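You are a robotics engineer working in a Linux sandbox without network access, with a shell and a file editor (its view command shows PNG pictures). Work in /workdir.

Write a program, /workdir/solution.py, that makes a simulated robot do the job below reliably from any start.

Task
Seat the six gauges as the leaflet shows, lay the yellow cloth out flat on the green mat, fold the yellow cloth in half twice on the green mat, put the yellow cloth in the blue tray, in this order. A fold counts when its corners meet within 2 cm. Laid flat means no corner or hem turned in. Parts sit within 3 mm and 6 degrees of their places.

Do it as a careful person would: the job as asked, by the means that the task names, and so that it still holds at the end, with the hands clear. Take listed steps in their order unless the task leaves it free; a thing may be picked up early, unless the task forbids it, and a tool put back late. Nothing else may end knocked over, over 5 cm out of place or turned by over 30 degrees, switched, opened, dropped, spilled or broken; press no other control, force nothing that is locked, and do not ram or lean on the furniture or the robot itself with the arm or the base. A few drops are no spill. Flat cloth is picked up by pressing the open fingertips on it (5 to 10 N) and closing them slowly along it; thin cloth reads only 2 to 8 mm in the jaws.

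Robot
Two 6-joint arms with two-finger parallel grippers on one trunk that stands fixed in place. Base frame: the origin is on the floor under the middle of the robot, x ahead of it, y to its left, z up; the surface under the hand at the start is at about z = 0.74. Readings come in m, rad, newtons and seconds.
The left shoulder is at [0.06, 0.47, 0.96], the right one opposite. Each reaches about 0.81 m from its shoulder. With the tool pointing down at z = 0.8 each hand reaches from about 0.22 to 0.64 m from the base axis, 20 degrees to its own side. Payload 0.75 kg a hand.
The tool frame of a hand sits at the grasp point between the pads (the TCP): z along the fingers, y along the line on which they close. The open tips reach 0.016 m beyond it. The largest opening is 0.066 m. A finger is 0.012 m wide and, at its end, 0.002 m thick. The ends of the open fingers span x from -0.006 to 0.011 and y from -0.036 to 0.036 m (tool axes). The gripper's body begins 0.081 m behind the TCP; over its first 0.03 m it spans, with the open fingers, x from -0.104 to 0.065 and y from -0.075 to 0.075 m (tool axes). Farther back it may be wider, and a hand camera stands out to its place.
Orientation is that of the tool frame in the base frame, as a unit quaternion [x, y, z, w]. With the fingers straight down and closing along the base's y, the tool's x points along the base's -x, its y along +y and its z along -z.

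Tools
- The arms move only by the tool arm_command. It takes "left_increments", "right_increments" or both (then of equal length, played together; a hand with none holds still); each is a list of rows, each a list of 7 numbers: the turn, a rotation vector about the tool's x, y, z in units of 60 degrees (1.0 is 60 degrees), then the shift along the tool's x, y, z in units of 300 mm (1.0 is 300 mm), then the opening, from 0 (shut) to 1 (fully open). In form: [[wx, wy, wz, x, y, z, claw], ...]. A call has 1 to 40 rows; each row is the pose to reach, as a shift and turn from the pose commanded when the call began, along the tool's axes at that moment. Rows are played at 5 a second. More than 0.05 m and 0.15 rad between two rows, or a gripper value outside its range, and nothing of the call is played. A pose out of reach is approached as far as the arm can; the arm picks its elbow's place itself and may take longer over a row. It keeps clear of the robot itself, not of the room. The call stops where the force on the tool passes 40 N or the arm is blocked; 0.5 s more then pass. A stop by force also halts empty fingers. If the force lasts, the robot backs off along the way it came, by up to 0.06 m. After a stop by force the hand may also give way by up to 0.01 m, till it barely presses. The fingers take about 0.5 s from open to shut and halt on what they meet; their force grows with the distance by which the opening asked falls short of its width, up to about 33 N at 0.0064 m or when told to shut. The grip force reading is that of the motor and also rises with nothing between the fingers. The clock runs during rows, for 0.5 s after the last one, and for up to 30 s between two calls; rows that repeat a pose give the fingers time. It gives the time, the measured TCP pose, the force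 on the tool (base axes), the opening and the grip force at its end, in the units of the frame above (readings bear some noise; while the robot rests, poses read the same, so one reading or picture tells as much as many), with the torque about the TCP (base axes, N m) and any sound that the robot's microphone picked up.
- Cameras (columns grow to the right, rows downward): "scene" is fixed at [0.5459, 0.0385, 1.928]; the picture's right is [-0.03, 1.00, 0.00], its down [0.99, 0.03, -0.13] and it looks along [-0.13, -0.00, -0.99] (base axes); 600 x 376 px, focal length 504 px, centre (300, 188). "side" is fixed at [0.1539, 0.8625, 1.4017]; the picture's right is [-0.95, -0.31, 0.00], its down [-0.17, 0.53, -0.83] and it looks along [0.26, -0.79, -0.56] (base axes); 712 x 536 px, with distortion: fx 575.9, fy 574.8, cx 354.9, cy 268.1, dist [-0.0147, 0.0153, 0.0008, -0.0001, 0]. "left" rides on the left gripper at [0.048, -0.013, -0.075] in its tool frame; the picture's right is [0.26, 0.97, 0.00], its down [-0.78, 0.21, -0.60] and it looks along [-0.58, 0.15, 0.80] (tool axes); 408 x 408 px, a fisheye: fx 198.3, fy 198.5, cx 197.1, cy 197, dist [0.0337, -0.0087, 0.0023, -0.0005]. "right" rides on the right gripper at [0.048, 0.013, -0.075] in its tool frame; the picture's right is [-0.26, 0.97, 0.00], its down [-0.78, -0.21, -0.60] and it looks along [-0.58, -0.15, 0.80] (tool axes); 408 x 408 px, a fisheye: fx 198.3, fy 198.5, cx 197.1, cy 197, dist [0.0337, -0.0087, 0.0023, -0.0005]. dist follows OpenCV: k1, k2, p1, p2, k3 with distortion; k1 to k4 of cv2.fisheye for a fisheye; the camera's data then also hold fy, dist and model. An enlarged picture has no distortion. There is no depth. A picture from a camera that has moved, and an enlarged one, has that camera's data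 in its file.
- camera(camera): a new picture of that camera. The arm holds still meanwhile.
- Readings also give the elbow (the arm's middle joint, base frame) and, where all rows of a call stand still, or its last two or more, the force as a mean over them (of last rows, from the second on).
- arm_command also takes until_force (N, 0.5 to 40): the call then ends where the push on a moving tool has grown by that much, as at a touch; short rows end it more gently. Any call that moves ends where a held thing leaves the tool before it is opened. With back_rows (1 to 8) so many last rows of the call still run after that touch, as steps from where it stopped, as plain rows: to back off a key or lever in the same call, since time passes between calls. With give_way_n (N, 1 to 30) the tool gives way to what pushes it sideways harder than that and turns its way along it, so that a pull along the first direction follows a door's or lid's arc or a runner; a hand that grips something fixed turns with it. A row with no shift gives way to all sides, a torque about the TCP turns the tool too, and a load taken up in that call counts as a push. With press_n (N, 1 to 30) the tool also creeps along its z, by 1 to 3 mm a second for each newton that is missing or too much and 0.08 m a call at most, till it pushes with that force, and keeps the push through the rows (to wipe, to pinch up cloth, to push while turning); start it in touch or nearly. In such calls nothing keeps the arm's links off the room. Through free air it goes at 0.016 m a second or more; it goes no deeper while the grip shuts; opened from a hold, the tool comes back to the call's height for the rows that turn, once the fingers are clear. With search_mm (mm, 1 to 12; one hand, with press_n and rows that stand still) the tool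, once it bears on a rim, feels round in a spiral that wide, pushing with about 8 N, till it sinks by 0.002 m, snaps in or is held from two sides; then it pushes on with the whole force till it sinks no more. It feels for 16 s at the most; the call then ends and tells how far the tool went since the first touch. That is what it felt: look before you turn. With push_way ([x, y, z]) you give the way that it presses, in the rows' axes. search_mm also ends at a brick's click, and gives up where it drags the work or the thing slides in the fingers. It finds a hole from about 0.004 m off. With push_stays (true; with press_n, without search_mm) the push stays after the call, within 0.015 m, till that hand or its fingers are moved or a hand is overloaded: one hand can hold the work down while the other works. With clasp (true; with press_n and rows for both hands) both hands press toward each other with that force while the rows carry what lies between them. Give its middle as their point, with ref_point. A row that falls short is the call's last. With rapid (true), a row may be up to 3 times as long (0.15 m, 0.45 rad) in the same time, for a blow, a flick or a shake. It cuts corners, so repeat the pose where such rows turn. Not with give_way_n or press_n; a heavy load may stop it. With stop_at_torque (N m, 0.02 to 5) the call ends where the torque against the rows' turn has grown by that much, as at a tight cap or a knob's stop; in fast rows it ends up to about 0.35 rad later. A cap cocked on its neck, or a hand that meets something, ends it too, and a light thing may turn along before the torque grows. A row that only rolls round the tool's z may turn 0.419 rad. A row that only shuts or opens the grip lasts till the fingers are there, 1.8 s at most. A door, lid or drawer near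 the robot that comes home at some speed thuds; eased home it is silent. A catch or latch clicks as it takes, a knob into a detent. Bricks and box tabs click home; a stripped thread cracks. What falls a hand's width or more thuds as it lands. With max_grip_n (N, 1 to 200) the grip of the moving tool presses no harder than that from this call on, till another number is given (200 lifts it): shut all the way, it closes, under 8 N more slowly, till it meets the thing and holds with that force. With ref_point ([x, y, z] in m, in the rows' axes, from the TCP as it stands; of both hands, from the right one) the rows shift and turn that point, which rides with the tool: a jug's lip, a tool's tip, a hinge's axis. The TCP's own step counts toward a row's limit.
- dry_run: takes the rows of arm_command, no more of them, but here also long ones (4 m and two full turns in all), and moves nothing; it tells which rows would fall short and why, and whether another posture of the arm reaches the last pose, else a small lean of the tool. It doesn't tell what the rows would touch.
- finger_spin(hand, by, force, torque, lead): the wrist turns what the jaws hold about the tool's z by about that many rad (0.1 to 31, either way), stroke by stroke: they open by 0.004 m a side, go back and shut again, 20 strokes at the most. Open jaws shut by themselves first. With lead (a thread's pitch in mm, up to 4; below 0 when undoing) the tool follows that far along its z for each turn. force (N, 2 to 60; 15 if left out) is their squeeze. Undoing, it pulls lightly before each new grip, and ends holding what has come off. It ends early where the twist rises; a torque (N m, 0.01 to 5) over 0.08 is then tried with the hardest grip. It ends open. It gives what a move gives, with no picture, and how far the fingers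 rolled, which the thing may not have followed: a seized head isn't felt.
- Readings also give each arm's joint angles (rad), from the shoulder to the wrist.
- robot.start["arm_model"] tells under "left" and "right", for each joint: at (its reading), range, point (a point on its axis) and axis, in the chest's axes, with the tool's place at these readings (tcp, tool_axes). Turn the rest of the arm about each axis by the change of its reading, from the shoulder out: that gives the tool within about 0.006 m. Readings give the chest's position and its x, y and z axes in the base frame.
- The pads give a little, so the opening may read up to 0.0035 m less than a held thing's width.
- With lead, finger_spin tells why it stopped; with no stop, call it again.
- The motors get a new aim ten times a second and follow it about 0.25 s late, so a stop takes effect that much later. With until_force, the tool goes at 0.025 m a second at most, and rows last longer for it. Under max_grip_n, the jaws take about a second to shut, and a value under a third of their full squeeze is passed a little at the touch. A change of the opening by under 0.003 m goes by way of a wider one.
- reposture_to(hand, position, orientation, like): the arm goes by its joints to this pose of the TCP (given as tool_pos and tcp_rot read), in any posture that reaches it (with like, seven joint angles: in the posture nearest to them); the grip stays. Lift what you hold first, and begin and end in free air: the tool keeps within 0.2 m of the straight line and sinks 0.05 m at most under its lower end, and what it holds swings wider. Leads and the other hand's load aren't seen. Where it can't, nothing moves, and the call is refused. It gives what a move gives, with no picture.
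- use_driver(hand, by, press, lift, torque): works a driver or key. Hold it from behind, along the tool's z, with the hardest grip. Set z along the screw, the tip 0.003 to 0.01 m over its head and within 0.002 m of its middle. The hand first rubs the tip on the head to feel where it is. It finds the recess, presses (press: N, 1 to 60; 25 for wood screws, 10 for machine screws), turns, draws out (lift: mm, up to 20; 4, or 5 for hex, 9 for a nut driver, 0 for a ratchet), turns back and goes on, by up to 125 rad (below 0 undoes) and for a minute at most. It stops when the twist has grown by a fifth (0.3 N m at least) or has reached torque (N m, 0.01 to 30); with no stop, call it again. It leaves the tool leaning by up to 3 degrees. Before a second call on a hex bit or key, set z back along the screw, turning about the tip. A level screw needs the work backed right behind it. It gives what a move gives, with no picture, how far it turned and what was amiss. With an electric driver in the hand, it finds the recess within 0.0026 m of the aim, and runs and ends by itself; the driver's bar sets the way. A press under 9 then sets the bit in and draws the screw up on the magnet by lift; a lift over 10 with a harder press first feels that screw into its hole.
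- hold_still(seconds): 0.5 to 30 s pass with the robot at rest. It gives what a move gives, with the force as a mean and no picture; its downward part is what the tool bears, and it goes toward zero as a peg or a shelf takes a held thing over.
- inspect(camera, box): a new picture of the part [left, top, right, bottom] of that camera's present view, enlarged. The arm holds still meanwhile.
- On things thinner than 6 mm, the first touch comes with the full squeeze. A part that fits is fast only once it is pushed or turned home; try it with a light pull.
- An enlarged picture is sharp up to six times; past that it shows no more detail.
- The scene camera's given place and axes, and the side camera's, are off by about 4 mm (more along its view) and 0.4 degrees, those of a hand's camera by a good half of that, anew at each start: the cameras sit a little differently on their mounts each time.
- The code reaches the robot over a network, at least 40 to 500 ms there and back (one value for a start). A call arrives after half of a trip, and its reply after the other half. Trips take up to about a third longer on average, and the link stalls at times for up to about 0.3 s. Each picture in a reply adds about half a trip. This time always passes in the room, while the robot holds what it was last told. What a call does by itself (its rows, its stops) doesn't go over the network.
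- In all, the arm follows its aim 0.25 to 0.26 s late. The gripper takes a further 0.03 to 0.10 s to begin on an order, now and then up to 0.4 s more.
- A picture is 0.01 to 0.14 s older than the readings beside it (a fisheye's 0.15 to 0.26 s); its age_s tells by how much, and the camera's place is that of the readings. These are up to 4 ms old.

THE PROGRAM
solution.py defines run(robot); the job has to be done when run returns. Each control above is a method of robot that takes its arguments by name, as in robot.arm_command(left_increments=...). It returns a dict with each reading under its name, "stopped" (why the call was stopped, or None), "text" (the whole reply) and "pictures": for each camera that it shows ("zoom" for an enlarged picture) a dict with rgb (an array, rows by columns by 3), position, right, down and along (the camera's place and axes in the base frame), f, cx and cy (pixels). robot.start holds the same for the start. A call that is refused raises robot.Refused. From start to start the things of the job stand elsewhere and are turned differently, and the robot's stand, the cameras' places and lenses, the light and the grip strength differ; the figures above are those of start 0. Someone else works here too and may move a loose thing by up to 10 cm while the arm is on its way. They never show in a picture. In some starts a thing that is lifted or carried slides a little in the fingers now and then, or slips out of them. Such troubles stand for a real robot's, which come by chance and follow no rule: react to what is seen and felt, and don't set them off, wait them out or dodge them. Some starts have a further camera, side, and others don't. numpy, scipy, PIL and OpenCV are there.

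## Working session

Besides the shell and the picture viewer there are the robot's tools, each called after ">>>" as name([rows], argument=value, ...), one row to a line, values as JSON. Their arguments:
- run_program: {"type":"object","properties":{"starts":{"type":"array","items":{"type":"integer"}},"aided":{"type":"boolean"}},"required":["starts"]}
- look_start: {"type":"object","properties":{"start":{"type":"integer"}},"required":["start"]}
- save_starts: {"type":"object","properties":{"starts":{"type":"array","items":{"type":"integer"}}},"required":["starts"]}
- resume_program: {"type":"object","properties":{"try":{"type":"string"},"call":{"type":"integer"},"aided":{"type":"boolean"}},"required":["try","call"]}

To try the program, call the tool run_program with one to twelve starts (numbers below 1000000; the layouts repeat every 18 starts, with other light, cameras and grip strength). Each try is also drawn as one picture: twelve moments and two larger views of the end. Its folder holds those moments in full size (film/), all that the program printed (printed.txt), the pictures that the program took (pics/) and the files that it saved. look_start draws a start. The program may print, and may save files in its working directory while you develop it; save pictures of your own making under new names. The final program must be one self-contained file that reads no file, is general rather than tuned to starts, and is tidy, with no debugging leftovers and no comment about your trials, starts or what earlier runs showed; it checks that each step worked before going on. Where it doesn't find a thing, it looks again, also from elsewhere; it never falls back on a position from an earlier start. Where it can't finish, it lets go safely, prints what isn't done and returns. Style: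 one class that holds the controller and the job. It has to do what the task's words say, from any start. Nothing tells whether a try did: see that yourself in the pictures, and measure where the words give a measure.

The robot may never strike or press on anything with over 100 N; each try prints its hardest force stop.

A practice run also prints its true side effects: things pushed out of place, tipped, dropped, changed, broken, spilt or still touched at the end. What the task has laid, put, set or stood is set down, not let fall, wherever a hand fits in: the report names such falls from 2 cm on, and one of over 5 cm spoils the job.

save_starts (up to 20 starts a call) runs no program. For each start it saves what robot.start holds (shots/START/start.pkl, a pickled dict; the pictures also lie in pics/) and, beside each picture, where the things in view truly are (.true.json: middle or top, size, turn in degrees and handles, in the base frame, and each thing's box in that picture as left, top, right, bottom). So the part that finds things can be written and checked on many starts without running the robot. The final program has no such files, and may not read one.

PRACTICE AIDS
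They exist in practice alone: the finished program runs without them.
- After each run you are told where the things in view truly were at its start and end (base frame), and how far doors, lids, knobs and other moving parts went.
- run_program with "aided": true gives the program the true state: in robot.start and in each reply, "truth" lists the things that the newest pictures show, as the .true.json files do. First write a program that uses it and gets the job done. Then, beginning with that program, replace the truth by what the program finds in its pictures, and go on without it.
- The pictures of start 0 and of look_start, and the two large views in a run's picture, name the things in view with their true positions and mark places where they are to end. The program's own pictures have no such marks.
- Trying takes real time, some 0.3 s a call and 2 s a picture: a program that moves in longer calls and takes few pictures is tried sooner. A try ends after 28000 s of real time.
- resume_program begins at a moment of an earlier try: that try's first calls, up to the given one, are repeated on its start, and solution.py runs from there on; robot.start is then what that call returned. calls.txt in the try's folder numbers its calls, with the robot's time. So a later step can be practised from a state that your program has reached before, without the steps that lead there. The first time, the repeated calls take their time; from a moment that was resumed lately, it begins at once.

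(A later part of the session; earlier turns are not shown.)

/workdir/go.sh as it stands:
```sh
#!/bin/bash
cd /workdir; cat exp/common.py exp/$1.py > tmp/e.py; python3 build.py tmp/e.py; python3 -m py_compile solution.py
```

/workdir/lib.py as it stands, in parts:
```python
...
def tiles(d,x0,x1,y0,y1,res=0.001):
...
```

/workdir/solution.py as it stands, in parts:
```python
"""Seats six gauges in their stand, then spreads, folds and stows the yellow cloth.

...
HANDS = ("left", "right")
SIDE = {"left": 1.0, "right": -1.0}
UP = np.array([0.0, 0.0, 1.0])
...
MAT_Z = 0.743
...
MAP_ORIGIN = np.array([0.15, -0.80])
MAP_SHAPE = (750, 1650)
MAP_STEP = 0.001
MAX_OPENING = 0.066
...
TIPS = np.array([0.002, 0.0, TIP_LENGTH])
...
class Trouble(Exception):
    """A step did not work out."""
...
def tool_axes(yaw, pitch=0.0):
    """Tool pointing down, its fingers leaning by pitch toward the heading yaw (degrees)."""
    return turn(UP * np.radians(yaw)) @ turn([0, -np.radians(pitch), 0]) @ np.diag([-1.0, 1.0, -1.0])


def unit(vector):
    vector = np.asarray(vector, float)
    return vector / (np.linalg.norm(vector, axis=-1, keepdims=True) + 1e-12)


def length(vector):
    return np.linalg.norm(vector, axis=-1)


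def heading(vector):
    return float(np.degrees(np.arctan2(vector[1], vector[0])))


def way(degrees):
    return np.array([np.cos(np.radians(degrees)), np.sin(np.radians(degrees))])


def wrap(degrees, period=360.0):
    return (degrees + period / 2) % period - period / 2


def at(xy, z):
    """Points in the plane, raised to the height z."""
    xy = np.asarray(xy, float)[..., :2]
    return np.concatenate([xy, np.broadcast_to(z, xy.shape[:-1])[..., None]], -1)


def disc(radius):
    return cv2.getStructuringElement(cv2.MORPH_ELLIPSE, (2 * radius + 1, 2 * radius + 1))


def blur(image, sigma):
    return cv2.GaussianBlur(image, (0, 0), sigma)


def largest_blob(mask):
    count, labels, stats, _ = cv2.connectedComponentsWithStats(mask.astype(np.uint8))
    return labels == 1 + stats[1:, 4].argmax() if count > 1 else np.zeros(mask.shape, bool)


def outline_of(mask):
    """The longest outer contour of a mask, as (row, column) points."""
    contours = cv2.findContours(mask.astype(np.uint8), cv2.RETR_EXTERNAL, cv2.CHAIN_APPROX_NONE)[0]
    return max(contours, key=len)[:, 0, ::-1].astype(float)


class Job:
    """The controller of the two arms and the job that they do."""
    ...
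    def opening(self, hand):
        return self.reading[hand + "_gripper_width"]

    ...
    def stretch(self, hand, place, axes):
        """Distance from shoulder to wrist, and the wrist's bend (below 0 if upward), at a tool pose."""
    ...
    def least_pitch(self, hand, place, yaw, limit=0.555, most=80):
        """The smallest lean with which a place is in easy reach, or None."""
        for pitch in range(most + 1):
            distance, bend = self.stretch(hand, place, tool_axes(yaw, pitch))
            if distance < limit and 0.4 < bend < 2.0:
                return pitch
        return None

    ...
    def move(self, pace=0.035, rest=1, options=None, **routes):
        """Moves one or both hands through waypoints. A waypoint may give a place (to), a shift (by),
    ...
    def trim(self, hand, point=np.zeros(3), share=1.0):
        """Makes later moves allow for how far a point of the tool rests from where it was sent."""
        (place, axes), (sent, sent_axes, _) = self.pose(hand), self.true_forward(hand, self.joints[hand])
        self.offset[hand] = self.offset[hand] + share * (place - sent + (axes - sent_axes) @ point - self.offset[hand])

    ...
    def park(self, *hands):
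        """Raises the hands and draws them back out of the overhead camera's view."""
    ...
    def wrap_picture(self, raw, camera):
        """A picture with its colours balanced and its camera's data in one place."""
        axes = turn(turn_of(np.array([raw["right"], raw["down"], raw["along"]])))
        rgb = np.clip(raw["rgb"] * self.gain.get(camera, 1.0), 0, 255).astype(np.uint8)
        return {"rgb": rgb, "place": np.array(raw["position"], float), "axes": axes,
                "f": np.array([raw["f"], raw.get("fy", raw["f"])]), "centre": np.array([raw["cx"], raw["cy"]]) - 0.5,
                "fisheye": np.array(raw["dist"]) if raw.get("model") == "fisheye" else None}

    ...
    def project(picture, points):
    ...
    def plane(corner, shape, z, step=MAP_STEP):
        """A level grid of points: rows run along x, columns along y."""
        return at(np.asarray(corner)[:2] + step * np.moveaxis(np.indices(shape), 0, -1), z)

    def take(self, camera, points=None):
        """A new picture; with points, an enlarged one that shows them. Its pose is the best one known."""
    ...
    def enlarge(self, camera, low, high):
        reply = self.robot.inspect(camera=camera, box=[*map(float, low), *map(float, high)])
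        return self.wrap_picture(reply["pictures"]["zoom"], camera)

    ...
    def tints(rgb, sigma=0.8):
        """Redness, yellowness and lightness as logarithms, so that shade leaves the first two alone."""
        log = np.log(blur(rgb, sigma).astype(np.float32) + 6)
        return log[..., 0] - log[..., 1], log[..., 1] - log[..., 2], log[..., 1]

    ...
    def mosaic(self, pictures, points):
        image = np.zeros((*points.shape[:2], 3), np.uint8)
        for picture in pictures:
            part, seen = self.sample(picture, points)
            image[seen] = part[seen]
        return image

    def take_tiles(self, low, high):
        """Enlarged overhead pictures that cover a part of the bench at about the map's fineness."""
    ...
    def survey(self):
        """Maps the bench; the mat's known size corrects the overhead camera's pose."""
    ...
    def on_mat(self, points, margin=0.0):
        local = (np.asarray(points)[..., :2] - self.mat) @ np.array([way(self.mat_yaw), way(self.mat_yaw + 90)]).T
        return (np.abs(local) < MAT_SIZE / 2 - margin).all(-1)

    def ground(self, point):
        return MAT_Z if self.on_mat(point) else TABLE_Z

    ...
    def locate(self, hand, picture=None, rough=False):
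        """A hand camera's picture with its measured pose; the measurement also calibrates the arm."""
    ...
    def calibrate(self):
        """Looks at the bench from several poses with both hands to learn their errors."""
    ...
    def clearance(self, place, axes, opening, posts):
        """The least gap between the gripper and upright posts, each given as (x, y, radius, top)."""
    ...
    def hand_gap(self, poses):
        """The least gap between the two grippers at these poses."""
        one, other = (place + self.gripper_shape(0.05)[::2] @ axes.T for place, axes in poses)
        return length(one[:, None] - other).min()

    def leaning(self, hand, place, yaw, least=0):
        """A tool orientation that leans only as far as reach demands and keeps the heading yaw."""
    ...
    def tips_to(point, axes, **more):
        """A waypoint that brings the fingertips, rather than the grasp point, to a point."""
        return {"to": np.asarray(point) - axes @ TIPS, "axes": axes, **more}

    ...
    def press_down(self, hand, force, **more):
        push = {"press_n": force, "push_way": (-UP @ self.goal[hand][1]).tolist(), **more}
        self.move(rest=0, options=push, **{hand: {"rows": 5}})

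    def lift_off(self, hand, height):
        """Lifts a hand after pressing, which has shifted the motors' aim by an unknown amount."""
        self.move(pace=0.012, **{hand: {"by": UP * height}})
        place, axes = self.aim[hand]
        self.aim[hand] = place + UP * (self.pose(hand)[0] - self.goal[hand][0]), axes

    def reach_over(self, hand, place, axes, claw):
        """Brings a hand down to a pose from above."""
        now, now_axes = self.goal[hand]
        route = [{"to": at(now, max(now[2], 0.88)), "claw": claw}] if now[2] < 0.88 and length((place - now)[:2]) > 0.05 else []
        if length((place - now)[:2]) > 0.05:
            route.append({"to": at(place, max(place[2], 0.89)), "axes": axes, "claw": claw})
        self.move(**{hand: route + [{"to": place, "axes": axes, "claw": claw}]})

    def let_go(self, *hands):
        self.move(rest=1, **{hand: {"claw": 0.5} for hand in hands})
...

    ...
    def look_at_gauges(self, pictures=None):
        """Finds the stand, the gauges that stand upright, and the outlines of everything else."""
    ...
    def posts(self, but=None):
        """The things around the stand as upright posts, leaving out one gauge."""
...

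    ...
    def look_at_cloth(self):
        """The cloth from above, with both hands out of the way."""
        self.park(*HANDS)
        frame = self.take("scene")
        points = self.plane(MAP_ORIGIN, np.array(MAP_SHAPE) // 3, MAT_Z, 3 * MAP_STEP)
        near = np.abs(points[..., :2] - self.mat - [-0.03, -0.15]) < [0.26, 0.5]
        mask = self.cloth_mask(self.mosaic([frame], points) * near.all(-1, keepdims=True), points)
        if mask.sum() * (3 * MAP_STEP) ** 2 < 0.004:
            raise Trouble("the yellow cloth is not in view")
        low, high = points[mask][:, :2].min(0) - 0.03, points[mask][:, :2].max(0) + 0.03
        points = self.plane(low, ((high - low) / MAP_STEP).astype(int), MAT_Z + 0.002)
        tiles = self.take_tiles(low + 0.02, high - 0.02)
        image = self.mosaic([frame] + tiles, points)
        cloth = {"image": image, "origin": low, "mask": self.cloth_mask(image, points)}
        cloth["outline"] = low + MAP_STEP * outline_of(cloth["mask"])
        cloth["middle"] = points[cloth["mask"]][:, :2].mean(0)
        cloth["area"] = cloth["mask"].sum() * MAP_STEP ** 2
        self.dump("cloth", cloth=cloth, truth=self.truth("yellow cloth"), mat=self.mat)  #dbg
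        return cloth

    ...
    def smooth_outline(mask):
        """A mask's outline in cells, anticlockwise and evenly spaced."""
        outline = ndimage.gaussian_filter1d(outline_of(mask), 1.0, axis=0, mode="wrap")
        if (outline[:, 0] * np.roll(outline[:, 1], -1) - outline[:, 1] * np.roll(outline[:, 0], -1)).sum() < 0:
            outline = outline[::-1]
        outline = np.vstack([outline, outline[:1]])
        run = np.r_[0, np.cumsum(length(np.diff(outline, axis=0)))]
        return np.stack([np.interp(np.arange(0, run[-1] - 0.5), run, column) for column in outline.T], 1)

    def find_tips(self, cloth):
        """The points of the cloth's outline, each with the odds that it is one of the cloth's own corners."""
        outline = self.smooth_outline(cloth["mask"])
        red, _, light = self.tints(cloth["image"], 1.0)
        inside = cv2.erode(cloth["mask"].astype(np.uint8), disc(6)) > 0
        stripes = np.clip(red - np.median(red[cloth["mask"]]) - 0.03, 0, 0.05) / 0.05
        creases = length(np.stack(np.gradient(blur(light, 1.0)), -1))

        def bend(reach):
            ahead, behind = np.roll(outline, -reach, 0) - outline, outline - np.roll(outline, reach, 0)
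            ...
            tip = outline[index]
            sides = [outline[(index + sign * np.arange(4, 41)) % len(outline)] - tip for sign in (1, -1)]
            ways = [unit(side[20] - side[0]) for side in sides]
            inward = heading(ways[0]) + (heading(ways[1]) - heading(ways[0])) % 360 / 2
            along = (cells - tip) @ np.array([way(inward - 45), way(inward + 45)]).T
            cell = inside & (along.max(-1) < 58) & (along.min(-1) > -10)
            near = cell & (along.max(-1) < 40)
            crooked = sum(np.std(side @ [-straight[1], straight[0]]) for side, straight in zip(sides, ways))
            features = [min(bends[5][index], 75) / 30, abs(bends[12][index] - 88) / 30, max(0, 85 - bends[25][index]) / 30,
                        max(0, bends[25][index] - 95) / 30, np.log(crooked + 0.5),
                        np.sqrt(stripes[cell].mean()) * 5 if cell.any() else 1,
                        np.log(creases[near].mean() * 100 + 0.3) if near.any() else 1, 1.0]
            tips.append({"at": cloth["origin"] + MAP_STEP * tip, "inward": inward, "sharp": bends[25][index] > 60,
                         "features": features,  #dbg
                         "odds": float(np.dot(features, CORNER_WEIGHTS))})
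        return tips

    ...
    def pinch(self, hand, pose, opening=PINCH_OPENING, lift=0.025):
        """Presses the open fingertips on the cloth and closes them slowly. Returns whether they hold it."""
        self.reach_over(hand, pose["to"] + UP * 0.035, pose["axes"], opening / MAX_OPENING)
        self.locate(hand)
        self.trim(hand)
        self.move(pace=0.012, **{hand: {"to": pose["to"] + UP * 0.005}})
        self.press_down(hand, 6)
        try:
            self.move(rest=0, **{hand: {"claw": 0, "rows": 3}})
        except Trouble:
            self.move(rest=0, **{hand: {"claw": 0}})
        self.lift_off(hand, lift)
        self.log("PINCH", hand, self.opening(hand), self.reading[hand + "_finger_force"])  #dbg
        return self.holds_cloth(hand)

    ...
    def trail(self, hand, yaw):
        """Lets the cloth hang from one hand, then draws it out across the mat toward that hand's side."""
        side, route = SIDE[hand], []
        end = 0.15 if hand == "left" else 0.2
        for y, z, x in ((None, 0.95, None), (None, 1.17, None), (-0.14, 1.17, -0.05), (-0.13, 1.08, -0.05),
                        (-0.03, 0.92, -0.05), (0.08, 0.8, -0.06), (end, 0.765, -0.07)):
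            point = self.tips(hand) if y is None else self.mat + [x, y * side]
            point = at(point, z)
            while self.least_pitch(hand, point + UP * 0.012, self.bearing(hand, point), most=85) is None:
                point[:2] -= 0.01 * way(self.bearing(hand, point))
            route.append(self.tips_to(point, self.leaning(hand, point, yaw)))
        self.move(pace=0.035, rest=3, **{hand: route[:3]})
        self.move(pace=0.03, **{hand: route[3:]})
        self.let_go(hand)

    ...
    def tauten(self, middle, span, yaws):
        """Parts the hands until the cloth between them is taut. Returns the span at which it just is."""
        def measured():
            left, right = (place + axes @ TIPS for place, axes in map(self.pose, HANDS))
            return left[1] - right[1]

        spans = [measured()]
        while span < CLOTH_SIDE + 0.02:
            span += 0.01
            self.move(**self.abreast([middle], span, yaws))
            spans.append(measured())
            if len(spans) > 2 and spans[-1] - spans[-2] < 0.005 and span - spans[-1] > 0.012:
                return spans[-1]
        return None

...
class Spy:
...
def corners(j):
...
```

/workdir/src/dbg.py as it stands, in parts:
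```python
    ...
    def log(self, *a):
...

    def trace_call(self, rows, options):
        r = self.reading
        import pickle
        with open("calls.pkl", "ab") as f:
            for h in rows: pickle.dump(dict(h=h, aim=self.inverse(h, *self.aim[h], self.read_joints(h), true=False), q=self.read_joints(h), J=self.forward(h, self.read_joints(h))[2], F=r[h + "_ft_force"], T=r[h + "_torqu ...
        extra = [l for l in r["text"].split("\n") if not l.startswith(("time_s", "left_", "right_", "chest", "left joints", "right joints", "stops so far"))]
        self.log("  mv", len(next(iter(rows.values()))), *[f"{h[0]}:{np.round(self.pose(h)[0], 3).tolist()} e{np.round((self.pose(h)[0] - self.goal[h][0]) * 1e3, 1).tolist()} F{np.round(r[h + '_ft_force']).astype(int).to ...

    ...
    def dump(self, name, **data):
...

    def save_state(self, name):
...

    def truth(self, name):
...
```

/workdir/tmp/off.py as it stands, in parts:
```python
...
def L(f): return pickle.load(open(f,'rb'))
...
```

```bash
cd /workdir && cp src/p5_cloth.py tmp/p5_old.py && cat > src/p5_cloth.py <<'EOF'
#BEGIN CONSTANTS
CLOTH_SIDE = 0.30
PINCH_OPENING = 0.05
HELD_CLOTH = 0.0009
HANG_Z = 1.07
TRAY_TOP = 0.77
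TRAY_SIDE = 0.208
CORNER_WEIGHTS = [1.43, -0.39, -0.62, 0.6, 0.1, -0.69, -0.12, -1.7]
#END CONSTANTS
    # ---------------------------------------------------------------- seeing the cloth

    def find_tray(self, picture):
        """Finds the blue tray, and lists all that stands around the mat as upright posts."""
        points = self.plane(self.mat + [-0.16, -0.62], (200, 220), TRAY_TOP, 0.002)
        red, yellow, light = self.tints(self.mosaic([picture], points))
        labels, count = ndimage.label(cv2.morphologyEx(((yellow < -0.25) & (red < -0.15)).astype(np.uint8), cv2.MORPH_OPEN, disc(1)))
        boxes = [cv2.minAreaRect(points[labels == label][:, :2].astype(np.float32)) for label in range(1, count + 1)]
        boxes = [box for box in boxes if np.abs(np.array(box[1]) - TRAY_SIDE).max() < 0.025]
        if not boxes:
            raise Trouble("the blue tray is not in view")
        self.tray = np.array(boxes[0][0]), wrap(boxes[0][2], 90)
        rim = [self.tray[0] + TRAY_SIDE * (way(angle) / 2 + slide * way(angle + 90))
               for angle in self.tray[1] + np.arange(0, 360, 90) for slide in np.linspace(-0.5, 0.5, 20)]
        self.around = np.vstack([self.posts(), [(*point, 0.003, TRAY_TOP) for point in rim]])
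        self.log("tray", *self.tray, boxes[0][1])  #dbg

    def cloth_mask(self, image, points):
        red, yellow, light = self.tints(image)
        sure = (yellow > 0.6) & (red > 0.05) & (red < 0.45) & (light > 3.3)
        likely = sure | (self.on_mat(points, 0.006) & (red > -0.1) & (yellow > 0.2))
        sure = largest_blob(cv2.morphologyEx(sure.astype(np.uint8), cv2.MORPH_OPEN, disc(2)))
        labels = ndimage.label(cv2.morphologyEx(likely.astype(np.uint8), cv2.MORPH_OPEN, disc(1)))[0]
        return ndimage.binary_fill_holes(np.isin(labels, labels[sure]) & (labels > 0))

    def look_at_cloth(self):
        """The cloth from above, with both hands out of the way."""
        self.park(*HANDS)
        frame = self.take("scene")
        with contextlib.suppress(Trouble):
            self.find_tray(frame)
        points = self.plane(MAP_ORIGIN, np.array(MAP_SHAPE) // 3, MAT_Z, 3 * MAP_STEP)
        near = np.abs(points[..., :2] - self.mat - [-0.03, -0.15]) < [0.26, 0.5]
        mask = self.cloth_mask(self.mosaic([frame], points) * near.all(-1, keepdims=True), points)
        if mask.sum() * (3 * MAP_STEP) ** 2 < 0.004:
            raise Trouble("the yellow cloth is not in view")
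        low, high = points[mask][:, :2].min(0) - 0.03, points[mask][:, :2].max(0) + 0.03
        points = self.plane(low, ((high - low) / MAP_STEP).astype(int), MAT_Z + 0.002)
        image = self.mosaic([frame] + self.take_tiles(low + 0.02, high - 0.02), points)
        cloth = {"image": image, "origin": low, "mask": self.cloth_mask(image, points)}
        cloth["outline"] = low + MAP_STEP * self.smooth_outline(cloth["mask"])
        cloth["middle"] = points[cloth["mask"]][:, :2].mean(0)
        cloth["area"] = cloth["mask"].sum() * MAP_STEP ** 2
        self.dump("cloth", cloth=cloth, truth=self.truth("yellow cloth"), mat=self.mat)  #dbg
        return cloth

    @staticmethod
    def smooth_outline(mask):
        """A mask's outline in cells, anticlockwise and evenly spaced."""
        outline = ndimage.gaussian_filter1d(outline_of(mask), 1.0, axis=0, mode="wrap")
        if (outline[:, 0] * np.roll(outline[:, 1], -1) - outline[:, 1] * np.roll(outline[:, 0], -1)).sum() < 0:
            outline = outline[::-1]
        outline = np.vstack([outline, outline[:1]])
        run = np.r_[0, np.cumsum(length(np.diff(outline, axis=0)))]
        return np.stack([np.interp(np.arange(0, run[-1] - 0.5), run, column) for column in outline.T], 1)

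    def find_tips(self, cloth):
        """The points of the cloth's outline, each with the odds that it is one of the cloth's own corners."""
        outline = self.smooth_outline(cloth["mask"])
        red, _, light = self.tints(cloth["image"], 1.0)
        inside = cv2.erode(cloth["mask"].astype(np.uint8), disc(6)) > 0
        stripes = np.clip(red - np.median(red[cloth["mask"]]) - 0.03, 0, 0.05) / 0.05
        creases = length(np.stack(np.gradient(blur(light, 1.0)), -1))

        def bend(reach):
            ahead, behind = np.roll(outline, -reach, 0) - outline, outline - np.roll(outline, reach, 0)
            return np.degrees(np.arctan2(behind[:, 0] * ahead[:, 1] - behind[:, 1] * ahead[:, 0], (ahead * behind).sum(1)))

        bends = {reach: bend(reach) for reach in (5, 12, 25, 45)}
        peak = bends[5] + bends[12] + bends[25]
        cells = np.moveaxis(np.indices(inside.shape), 0, -1)
        tips = []
        for index in np.flatnonzero((peak == ndimage.maximum_filter1d(peak, 41, mode="wrap")) & (peak > 70)):
            tip = outline[index]
            sides = [outline[(index + sign * np.arange(4, 41)) % len(outline)] - tip for sign in (1, -1)]
            ways = [unit(side[20] - side[0]) for side in sides]
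            inward = heading(ways[0]) + (heading(ways[1]) - heading(ways[0])) % 360 / 2
            along = (cells - tip) @ np.array([way(inward - 45), way(inward + 45)]).T
            cell = inside & (along.max(-1) < 58) & (along.min(-1) > -10)
            near = cell & (along.max(-1) < 40)
            crooked = sum(np.std(side @ [-straight[1], straight[0]]) for side, straight in zip(sides, ways))
            features = [min(bends[5][index], 75) / 30, abs(bends[12][index] - 88) / 30, max(0, 85 - bends[25][index]) / 30,
                        max(0, bends[25][index] - 95) / 30, np.log(crooked + 0.5),
                        np.sqrt(stripes[cell].mean()) * 5 if cell.any() else 1,
                        np.log(creases[near].mean() * 100 + 0.3) if near.any() else 1, 1.0]
            tips.append({"at": cloth["origin"] + MAP_STEP * tip, "index": index, "inward": inward, "sharp": bends[25][index] > 60,
                         "features": features,  #dbg
                         "odds": 1 / (1 + np.exp(-np.dot(features, CORNER_WEIGHTS)))})
        return tips

    # ---------------------------------------------------------------- handling the cloth

    def plan_pinch(self, hand, point, across):
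        """The best way to pinch at a point, closing along one of the headings across: cost, heading and pose."""
        bearing, plans = self.bearing(hand, point), []
        for yaw in bearing + np.arange(-100, 101, 5):
            skew = min(abs(wrap(yaw + 90 - wanted, 180)) + extra for wanted, extra in across)
            plans.append((skew + 0.03 * abs(yaw - bearing), yaw))
        best = np.inf, None, None
        for cost, yaw in sorted(plans):
            for pitch in range(14, 45, 3):
                total = cost + 0.3 * pitch + max(0, pitch - 35)
                if total >= best[0]:
                    break
                pose = self.tips_to(at(point, self.ground(point)), tool_axes(yaw, pitch))
                distance, bend = self.stretch(hand, pose["to"], pose["axes"])
                if (0.26 < distance < 0.565 and 0.4 < bend < 2
                        and self.clearance(pose["to"], pose["axes"], PINCH_OPENING, self.around) > 0.006):
                    best = total, yaw, pose
        return best

    def pinch(self, hand, pose, opening=PINCH_OPENING, lift=0.025):
        """Presses the open fingertips on the cloth and closes them slowly. Returns whether they hold it."""
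        self.reach_over(hand, pose["to"] + UP * 0.035, pose["axes"], opening / MAX_OPENING)
        self.locate(hand)
        self.before_pinch(hand, pose)  #dbg
        self.trim(hand)
        self.move(pace=0.012, **{hand: {"to": pose["to"] + UP * 0.005}})
        self.press_down(hand, 6)
        try:
            self.move(rest=0, **{hand: {"claw": 0, "rows": 3}})
        except Trouble:
            self.move(rest=0, **{hand: {"claw": 0}})
        self.lift_off(hand, lift)
        self.log("PINCH", hand, self.opening(hand), self.reading[hand + "_finger_force"])  #dbg
        return self.holds_cloth(hand)

    def holds_cloth(self, hand):
        return self.opening(hand) > HELD_CLOTH

    def trail(self, hand, yaw):
        """Lets the cloth hang from one hand, then draws it out across the mat toward that hand's side."""
        side, route = SIDE[hand], []
        end = 0.13 if hand == "left" else 0.17
        for y, z, x in ((None, 0.95, None), (None, 1.17, None), (-0.14, 1.17, -0.05), (-0.13, 1.08, -0.05),
                        (-0.03, 0.92, -0.05), (0.08, 0.8, -0.06), (end, 0.765, -0.07)):
            point = self.tips(hand) if y is None else self.mat + [x, y * side]
            point = at(point, z)
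            while self.least_pitch(hand, point + UP * 0.012, self.bearing(hand, point), most=85) is None:
                point[:2] -= 0.01 * way(self.bearing(hand, point))
            route.append(self.tips_to(point, self.leaning(hand, point, yaw)))
        self.move(pace=0.035, rest=3, **{hand: route[:3]})
        self.move(pace=0.03, **{hand: route[3:]})
        self.let_go(hand)

    def abreast(self, points, span, yaws, turns=None):
        """Routes for both hands, side by side or turned from that, whose middle passes through points."""
        routes = {hand: [] for hand in HANDS}
        for hand, (point, turned) in itertools.product(HANDS, zip(points, turns or [0] * len(points))):
            point = point + at(way(90 + turned), 0) * SIDE[hand] * span / 2
            routes[hand].append(self.tips_to(point, self.leaning(hand, point, yaws[hand] + turned)))
        return routes

    def span(self):
        left, right = (place + axes @ TIPS for place, axes in map(self.pose, HANDS))
        return length(left - right)

    def tauten(self, middle, span, yaws):
        """Parts the hands until the cloth between them is taut. Returns the span at which it just is."""
        spans = [self.span()]
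        while span < CLOTH_SIDE + 0.01:
            span += 0.012
            self.move(**self.abreast([middle], span, yaws))
            spans.append(self.span())
            if len(spans) > 2 and spans[-1] - spans[-2] < 0.006 and span - spans[-1] > 0.012:
                break
        self.log("TAUT", span, np.array(spans))  #dbg
        return spans[-1]
EOF
cat >> src/init.txt <<'EOF'
        self.tray = self.around = None
EOF
cat >> src/dbg.py <<'EOF'

    def before_pinch(self, hand, pose):
        t = self.truth("yellow cloth")
        if t:
            p = pose["to"] + pose["axes"] @ TIPS; k = np.array(t["own_corners"]); c = k[length(k - p).argmin()]
            self.log("corner-from-pinch", hand, (c - p) * 1e3)
EOF
cat > exp/common.py <<'EOF'

def over(j,r=0.23,c=None,z=0.74):
    c=j.mat if c is None else c
    p=j.take('scene',at(c+r*np.array([[1,1],[1,-1],[-1,1],[-1,-1]]),z)); return p
def side(j,c,r=0.25):
    if 'side' not in j.frames:
        try: j.frames['side']=j.wrap_picture(j.robot.camera(camera='side')['pictures']['side'],'side')
        except Exception: j.frames['side']=None
    if j.frames['side'] is None: return
    px=j.project(j.frames['side'],np.asarray(c)+r*np.array(list(itertools.product([-.6,.6],[-1,1],[-1,1]))))
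    return j.enlarge('side',np.clip(px.min(0),0,[690,510]),np.clip(px.max(0),20,[712,536]))
def tipzoom(j,h,r=0.045):
    p,A=j.pose(h); return j.take(h,p+(TIPS+r*np.array(list(itertools.product([-1,1],[-1.2,1.2],[0]))))@A.T)
def shot(j,name,pic):
    if pic is not None: cv2.imwrite(f'z_{j.robot._n:04d}_{name}.jpg',pic['rgb'][...,::-1])
EOF
cat > exp/e12.py <<'EOF'
def grips(j,cloth,aid=True):
    tips=j.find_tips(cloth); O=cloth['outline']; t=j.truth('yellow cloth')
    if aid and t:
        k=np.array(t['own_corners'])
        for tip in tips: tip['odds']=0.9 if length(k[:,:2]-tip['at']).min()<0.015 else 0.1
    out=list(tips)
    for i in range(0,len(O)-10,25):
        if all(abs(wrap(i-tip['index'],len(O)))>20 for tip in tips):
            a,b=O[(i+15)%len(O)]-O[i],O[i]-O[i-15]
            if abs(wrap(heading(a)-heading(b)))<30: out.append(dict(at=O[i],index=i,inward=heading(a+b)+90,sharp=False,odds=0.0))
    return out
def pinch_plan(j,h,g,other,st):
    if not g['sharp']: return j.plan_pinch(h,g['at']+0.01*way(g['inward']),[(g['inward'],0)])
    e,n=sorted([g['inward']+45,g['inward']-45],key=lambda v:abs(wrap(v-heading(other-g['at']))))
    p=g['at']+st['ds']*way(e)+st['dh']*way(n)
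    return j.plan_pinch(h,p,[(e,0),(g['inward']+90,5),(g['inward'],15),(n,15)] if st['axis']=='any' else [({'e':e,'x':g['inward']+90,'n':n}[st['axis']],0)])
def choose(j,cloth,G,styles):
    N=len(cloth['outline']); C=[]
    for a,b in itertools.permutations(G,2):
        d=length(a['at']-b['at']); turned=wrap(heading(a['at']-b['at'])-90)
        if not 0.14<d<0.325 or abs(turned)>100 or max(a['odds'],b['odds'])==0: continue
        arc=abs(wrap(a['index']-b['index'],N))*MAP_STEP
        v=1.5*max(a['odds'],b['odds'])+min(a['odds'],b['odds'])+0.2*(a['sharp']+b['sharp'])+2*min(d,0.3)/0.3-min(1.5,8*(arc/d-1))-abs(turned)/300-(a['at']+b['at'])[0]
        C.append((v,a,b))
    best=(-np.inf,)
    for v,a,b in sorted(C,key=lambda c:-c[0])[:40]:
        if v<best[0]: break
        P={'left':pinch_plan(j,'left',a,b['at'],styles['left'])}
        if P['left'][1] is None: continue
        P['right']=pinch_plan(j,'right',b,a['at'],styles['right'])
        if P['right'][1] is None: continue
        v-=(P['left'][0]+P['right'][0])/150
        if v>best[0] and j.hand_gap([(P[h][2]['to'],P[h][2]['axes']) for h in HANDS])>0.025: best=v,a,b,P
    return best
def lay(j,turned,yaws,endz,pics,slack=0.0):
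    m=j.mat; y=np.clip(0,m[1]-0.03,m[1]); L,R=j.tips('left'),j.tips('right'); span=min(length(L-R)-0.005,0.25); mid=(L+R)/2
    c=np.array([max(0.3,m[0]-0.15),y,HANG_Z])
    j.move(pace=0.035,**j.abreast([at(mid,0.84),at(0.7*mid+0.3*c,0.93),at(0.3*mid+0.7*c,1.02),c],span,yaws,[turned,turned*0.67,turned*0.33,0]))
    span=j.tauten(c,span,yaws)-slack
    if not all(map(j.holds_cloth,HANDS)): j.log('LOST',j.opening('left'),j.opening('right'))
    for far in m[0]+np.arange(0.16,0.05,-0.01):
        try: end=j.abreast([np.array([far,y,endz])],span,yaws)
        except Trouble: continue
        if all(e[0]['axes'][2,2]<-0.68 and j.clearance(e[0]['to'],e[0]['axes'],0.033,j.around)>0.008 for e in end.values()): break
    start=max(0.24,far-0.39); j.log('LAY far',far-m[0],'start',start-m[0],'span',span,'endz',endz,yaws['left'],yaws['right'])
    X=lambda x,z: np.array([x,y,z])
    j.move(pace=0.025,rest=4,**j.abreast([X(start,1.05)],span,yaws))
    if pics: shot(j,'hang',side(j,X(start,0.92),0.2))
    j.move(pace=0.022,rest=1,**j.abreast([X(start+0.03,1.02),X(start+0.12,0.93),X(far-0.12,0.81),X(far-0.05,endz+0.015),X(far,endz)],span,yaws))
    if pics:
        shot(j,'end',side(j,X(far-0.03,0.76),0.13))
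        for h in HANDS: shot(j,'end'+h,tipzoom(j,h))
    j.let_go(*HANDS)
def run(robot):
    j=Job(Spy(robot)); j.log('go'); j.survey(); j.calibrate(); m=j.mat; rng=np.random.default_rng(int(robot.start['left_tool_pos'][0]*1e5))
    j.look_at_gauges(j.tiles)
    for n in range(9):
      try:
        cloth=j.look_at_cloth(); t=j.truth('yellow cloth'); j.log('CLOTH',n,'area',cloth['area']/0.09,t and t['lies_open'],t and t['top_z']); j.save_state(f'n{n}')
        G=grips(j,cloth); fine=cloth['area']>0.072
        styles={h:dict(axis=str(rng.choice(['e','e','x'])),dh=rng.choice([.003,.007,.012]),ds=rng.choice([.004,.009,.014]),op=rng.choice([.04,.05,.06])) if fine else dict(axis='any',dh=.011,ds=.012,op=.05) for h in HANDS}
        best=choose(j,cloth,G,styles)
        if len(best)>1:
            v,a,b,P=best; turned=wrap(heading(a['at']-b['at'])-90); j.log('TWO',v,a['odds'],b['odds'],'d',length(a['at']-b['at']),'turned',turned,[round(wrap(P[h][1]+90-c['inward'],180)) for h,c in zip(HANDS,(a,b))],*[' '.join(map(str,s.values())) for s in styles.values()])
            j.dump('pair',a=a['at'],b=b['at'],styles=styles)
            ok=True
            for h,g in zip(HANDS,(a,b)):
                pose=P[h][2]
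                ok=j.pinch(h,pose,styles[h]['op']) or j.pinch(h,dict(pose,to=pose['to']+at(0.008*way(g['inward']),0)),0.06)
                if not ok: break
                if fine: shot(j,'pin'+h,tipzoom(j,h))
            if not ok: j.let_go(*HANDS); continue
            lay(j,turned,{h:P[h][1]-turned for h in HANDS},rng.choice([0.749,0.757,0.765]),fine)
        else:
            bycorner=rng.random()<0.5
            plans=[(pinch_plan(j,h,g,cloth['middle'],dict(axis='any',dh=.012,ds=.012)),h,g) for g in G for h in HANDS if abs(g['at'][1]-0.47*SIDE[h])<0.6]
            (cost,yaw,pose),h,g=min(plans,key=lambda v:0.3*v[0][0]+(-50 if bycorner else 50)*v[2]['odds']); j.log('ONE',h,g['odds'],cost)
            j.dump('pair',a=g['at'],b=g['at'],styles=None)
            if not j.pinch(h,pose): j.let_go(h); continue
            j.trail(h,yaw)
      except Trouble as e:
        j.log('TROUBLE',e)
        with contextlib.suppress(Trouble): j.let_go(*HANDS)
    cloth=j.look_at_cloth(); t=j.truth('yellow cloth'); j.log('CLOTH',9,'area',cloth['area']/0.09,t and t['lies_open'],t and t['top_z']); j.save_state('end')
EOF
./go.sh e12 && cat > tmp/t5.py <<'EOF'
import sys; sys.path.insert(0,'/workdir/tmp')
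from off import *
import importlib.util
src=open('/workdir/solution.py').read(); G_={}; exec(src,G_)
J=G_['Job']; j=G_['restore'](type('R',(),dict(start={},Refused=Exception))(),'/workdir/runs/028_start46/state_end.pkl'); j.log=lambda *a:print(*a)
j.find_tray(j.tiles[0])
for f in sorted(glob.glob('/workdir/runs/019_start[14]/d_*_cloth.pkl'))[::2]:
    D=L(f); c=D['cloth']; c['outline']=c['origin']+0.001*j.smooth_outline(c['mask']); j.truth=lambda n:D['truth']
    t=time.time(); G=G_['grips'](j,c); b=G_['choose'](j,c,G,{h:dict(axis='any',dh=.011,ds=.012,op=.05) for h in HANDS})
    print(f[-28:],len(G),round(time.time()-t,1),b[0],[ (x['at'].round(2),x['odds']) for x in b[1:3]])
EOF
python3 tmp/t5.py
```

```text
tray [ 0.67554456 -0.36566436] 0.0 (0.2059999406337738, 0.20799997448921204)
/019_start1/d_0021_cloth.pkl 20 1.2 -inf []
/019_start1/d_0047_cloth.pkl 25 0.1 1.9631230548313354 [(array([0.43, 0.21]), 0.1), (array([ 0.54, -0.08]), 0.9)]
/019_start1/d_0075_cloth.pkl 30 0.1 2.1226926460427173 [(array([0.44, 0.2 ]), 0.9), (array([ 0.5 , -0.07]), 0.1)]
/019_start1/d_0103_cloth.pkl 27 0.1 2.0455244589744788 [(array([0.44, 0.18]), 0.9), (array([ 0.35, -0.06]), 0.1)]
/019_start1/d_0150_cloth.pkl 37 0.1 2.878970397413361 [(array([0.57, 0.13]), 0.9), (array([ 0.53, -0.16]), 0.9)]
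/019_start1/d_0213_cloth.pkl 42 0.1 3.32939633626042 [(array([0.34, 0.14]), 0.9), (array([ 0.34, -0.14]), 0.9)]
/019_start4/d_0022_cloth.pkl 23 1.1 -inf []
/019_start4/d_0049_cloth.pkl 18 0.1 0.6083819519022574 [(array([ 0.4 , -0.09]), 0.9), (array([ 0.53, -0.2 ]), 0.1)]
/019_start4/d_0077_cloth.pkl 21 0.1 0.2829355730333964 [(array([ 0.42, -0.07]), 0.1), (array([ 0.6, -0.2]), 0.9)]
/019_start4/d_0106_cloth.pkl 18 0.1 1.3376394607591338 [(array([0.48, 0.16]), 0.1), (array([ 0.43, -0.02]), 0.9)]
/019_start4/d_0135_cloth.pkl 28 0.1 1.7259135507010301 [(array([0.48, 0.13]), 0.9), (array([ 0.43, -0.17]), 0.0)]
/019_start4/d_0162_cloth.pkl 27 0.1 1.995901888632093 [(array([0.49, 0.13]), 0.9), (array([ 0.43, -0.15]), 0.1)]
```

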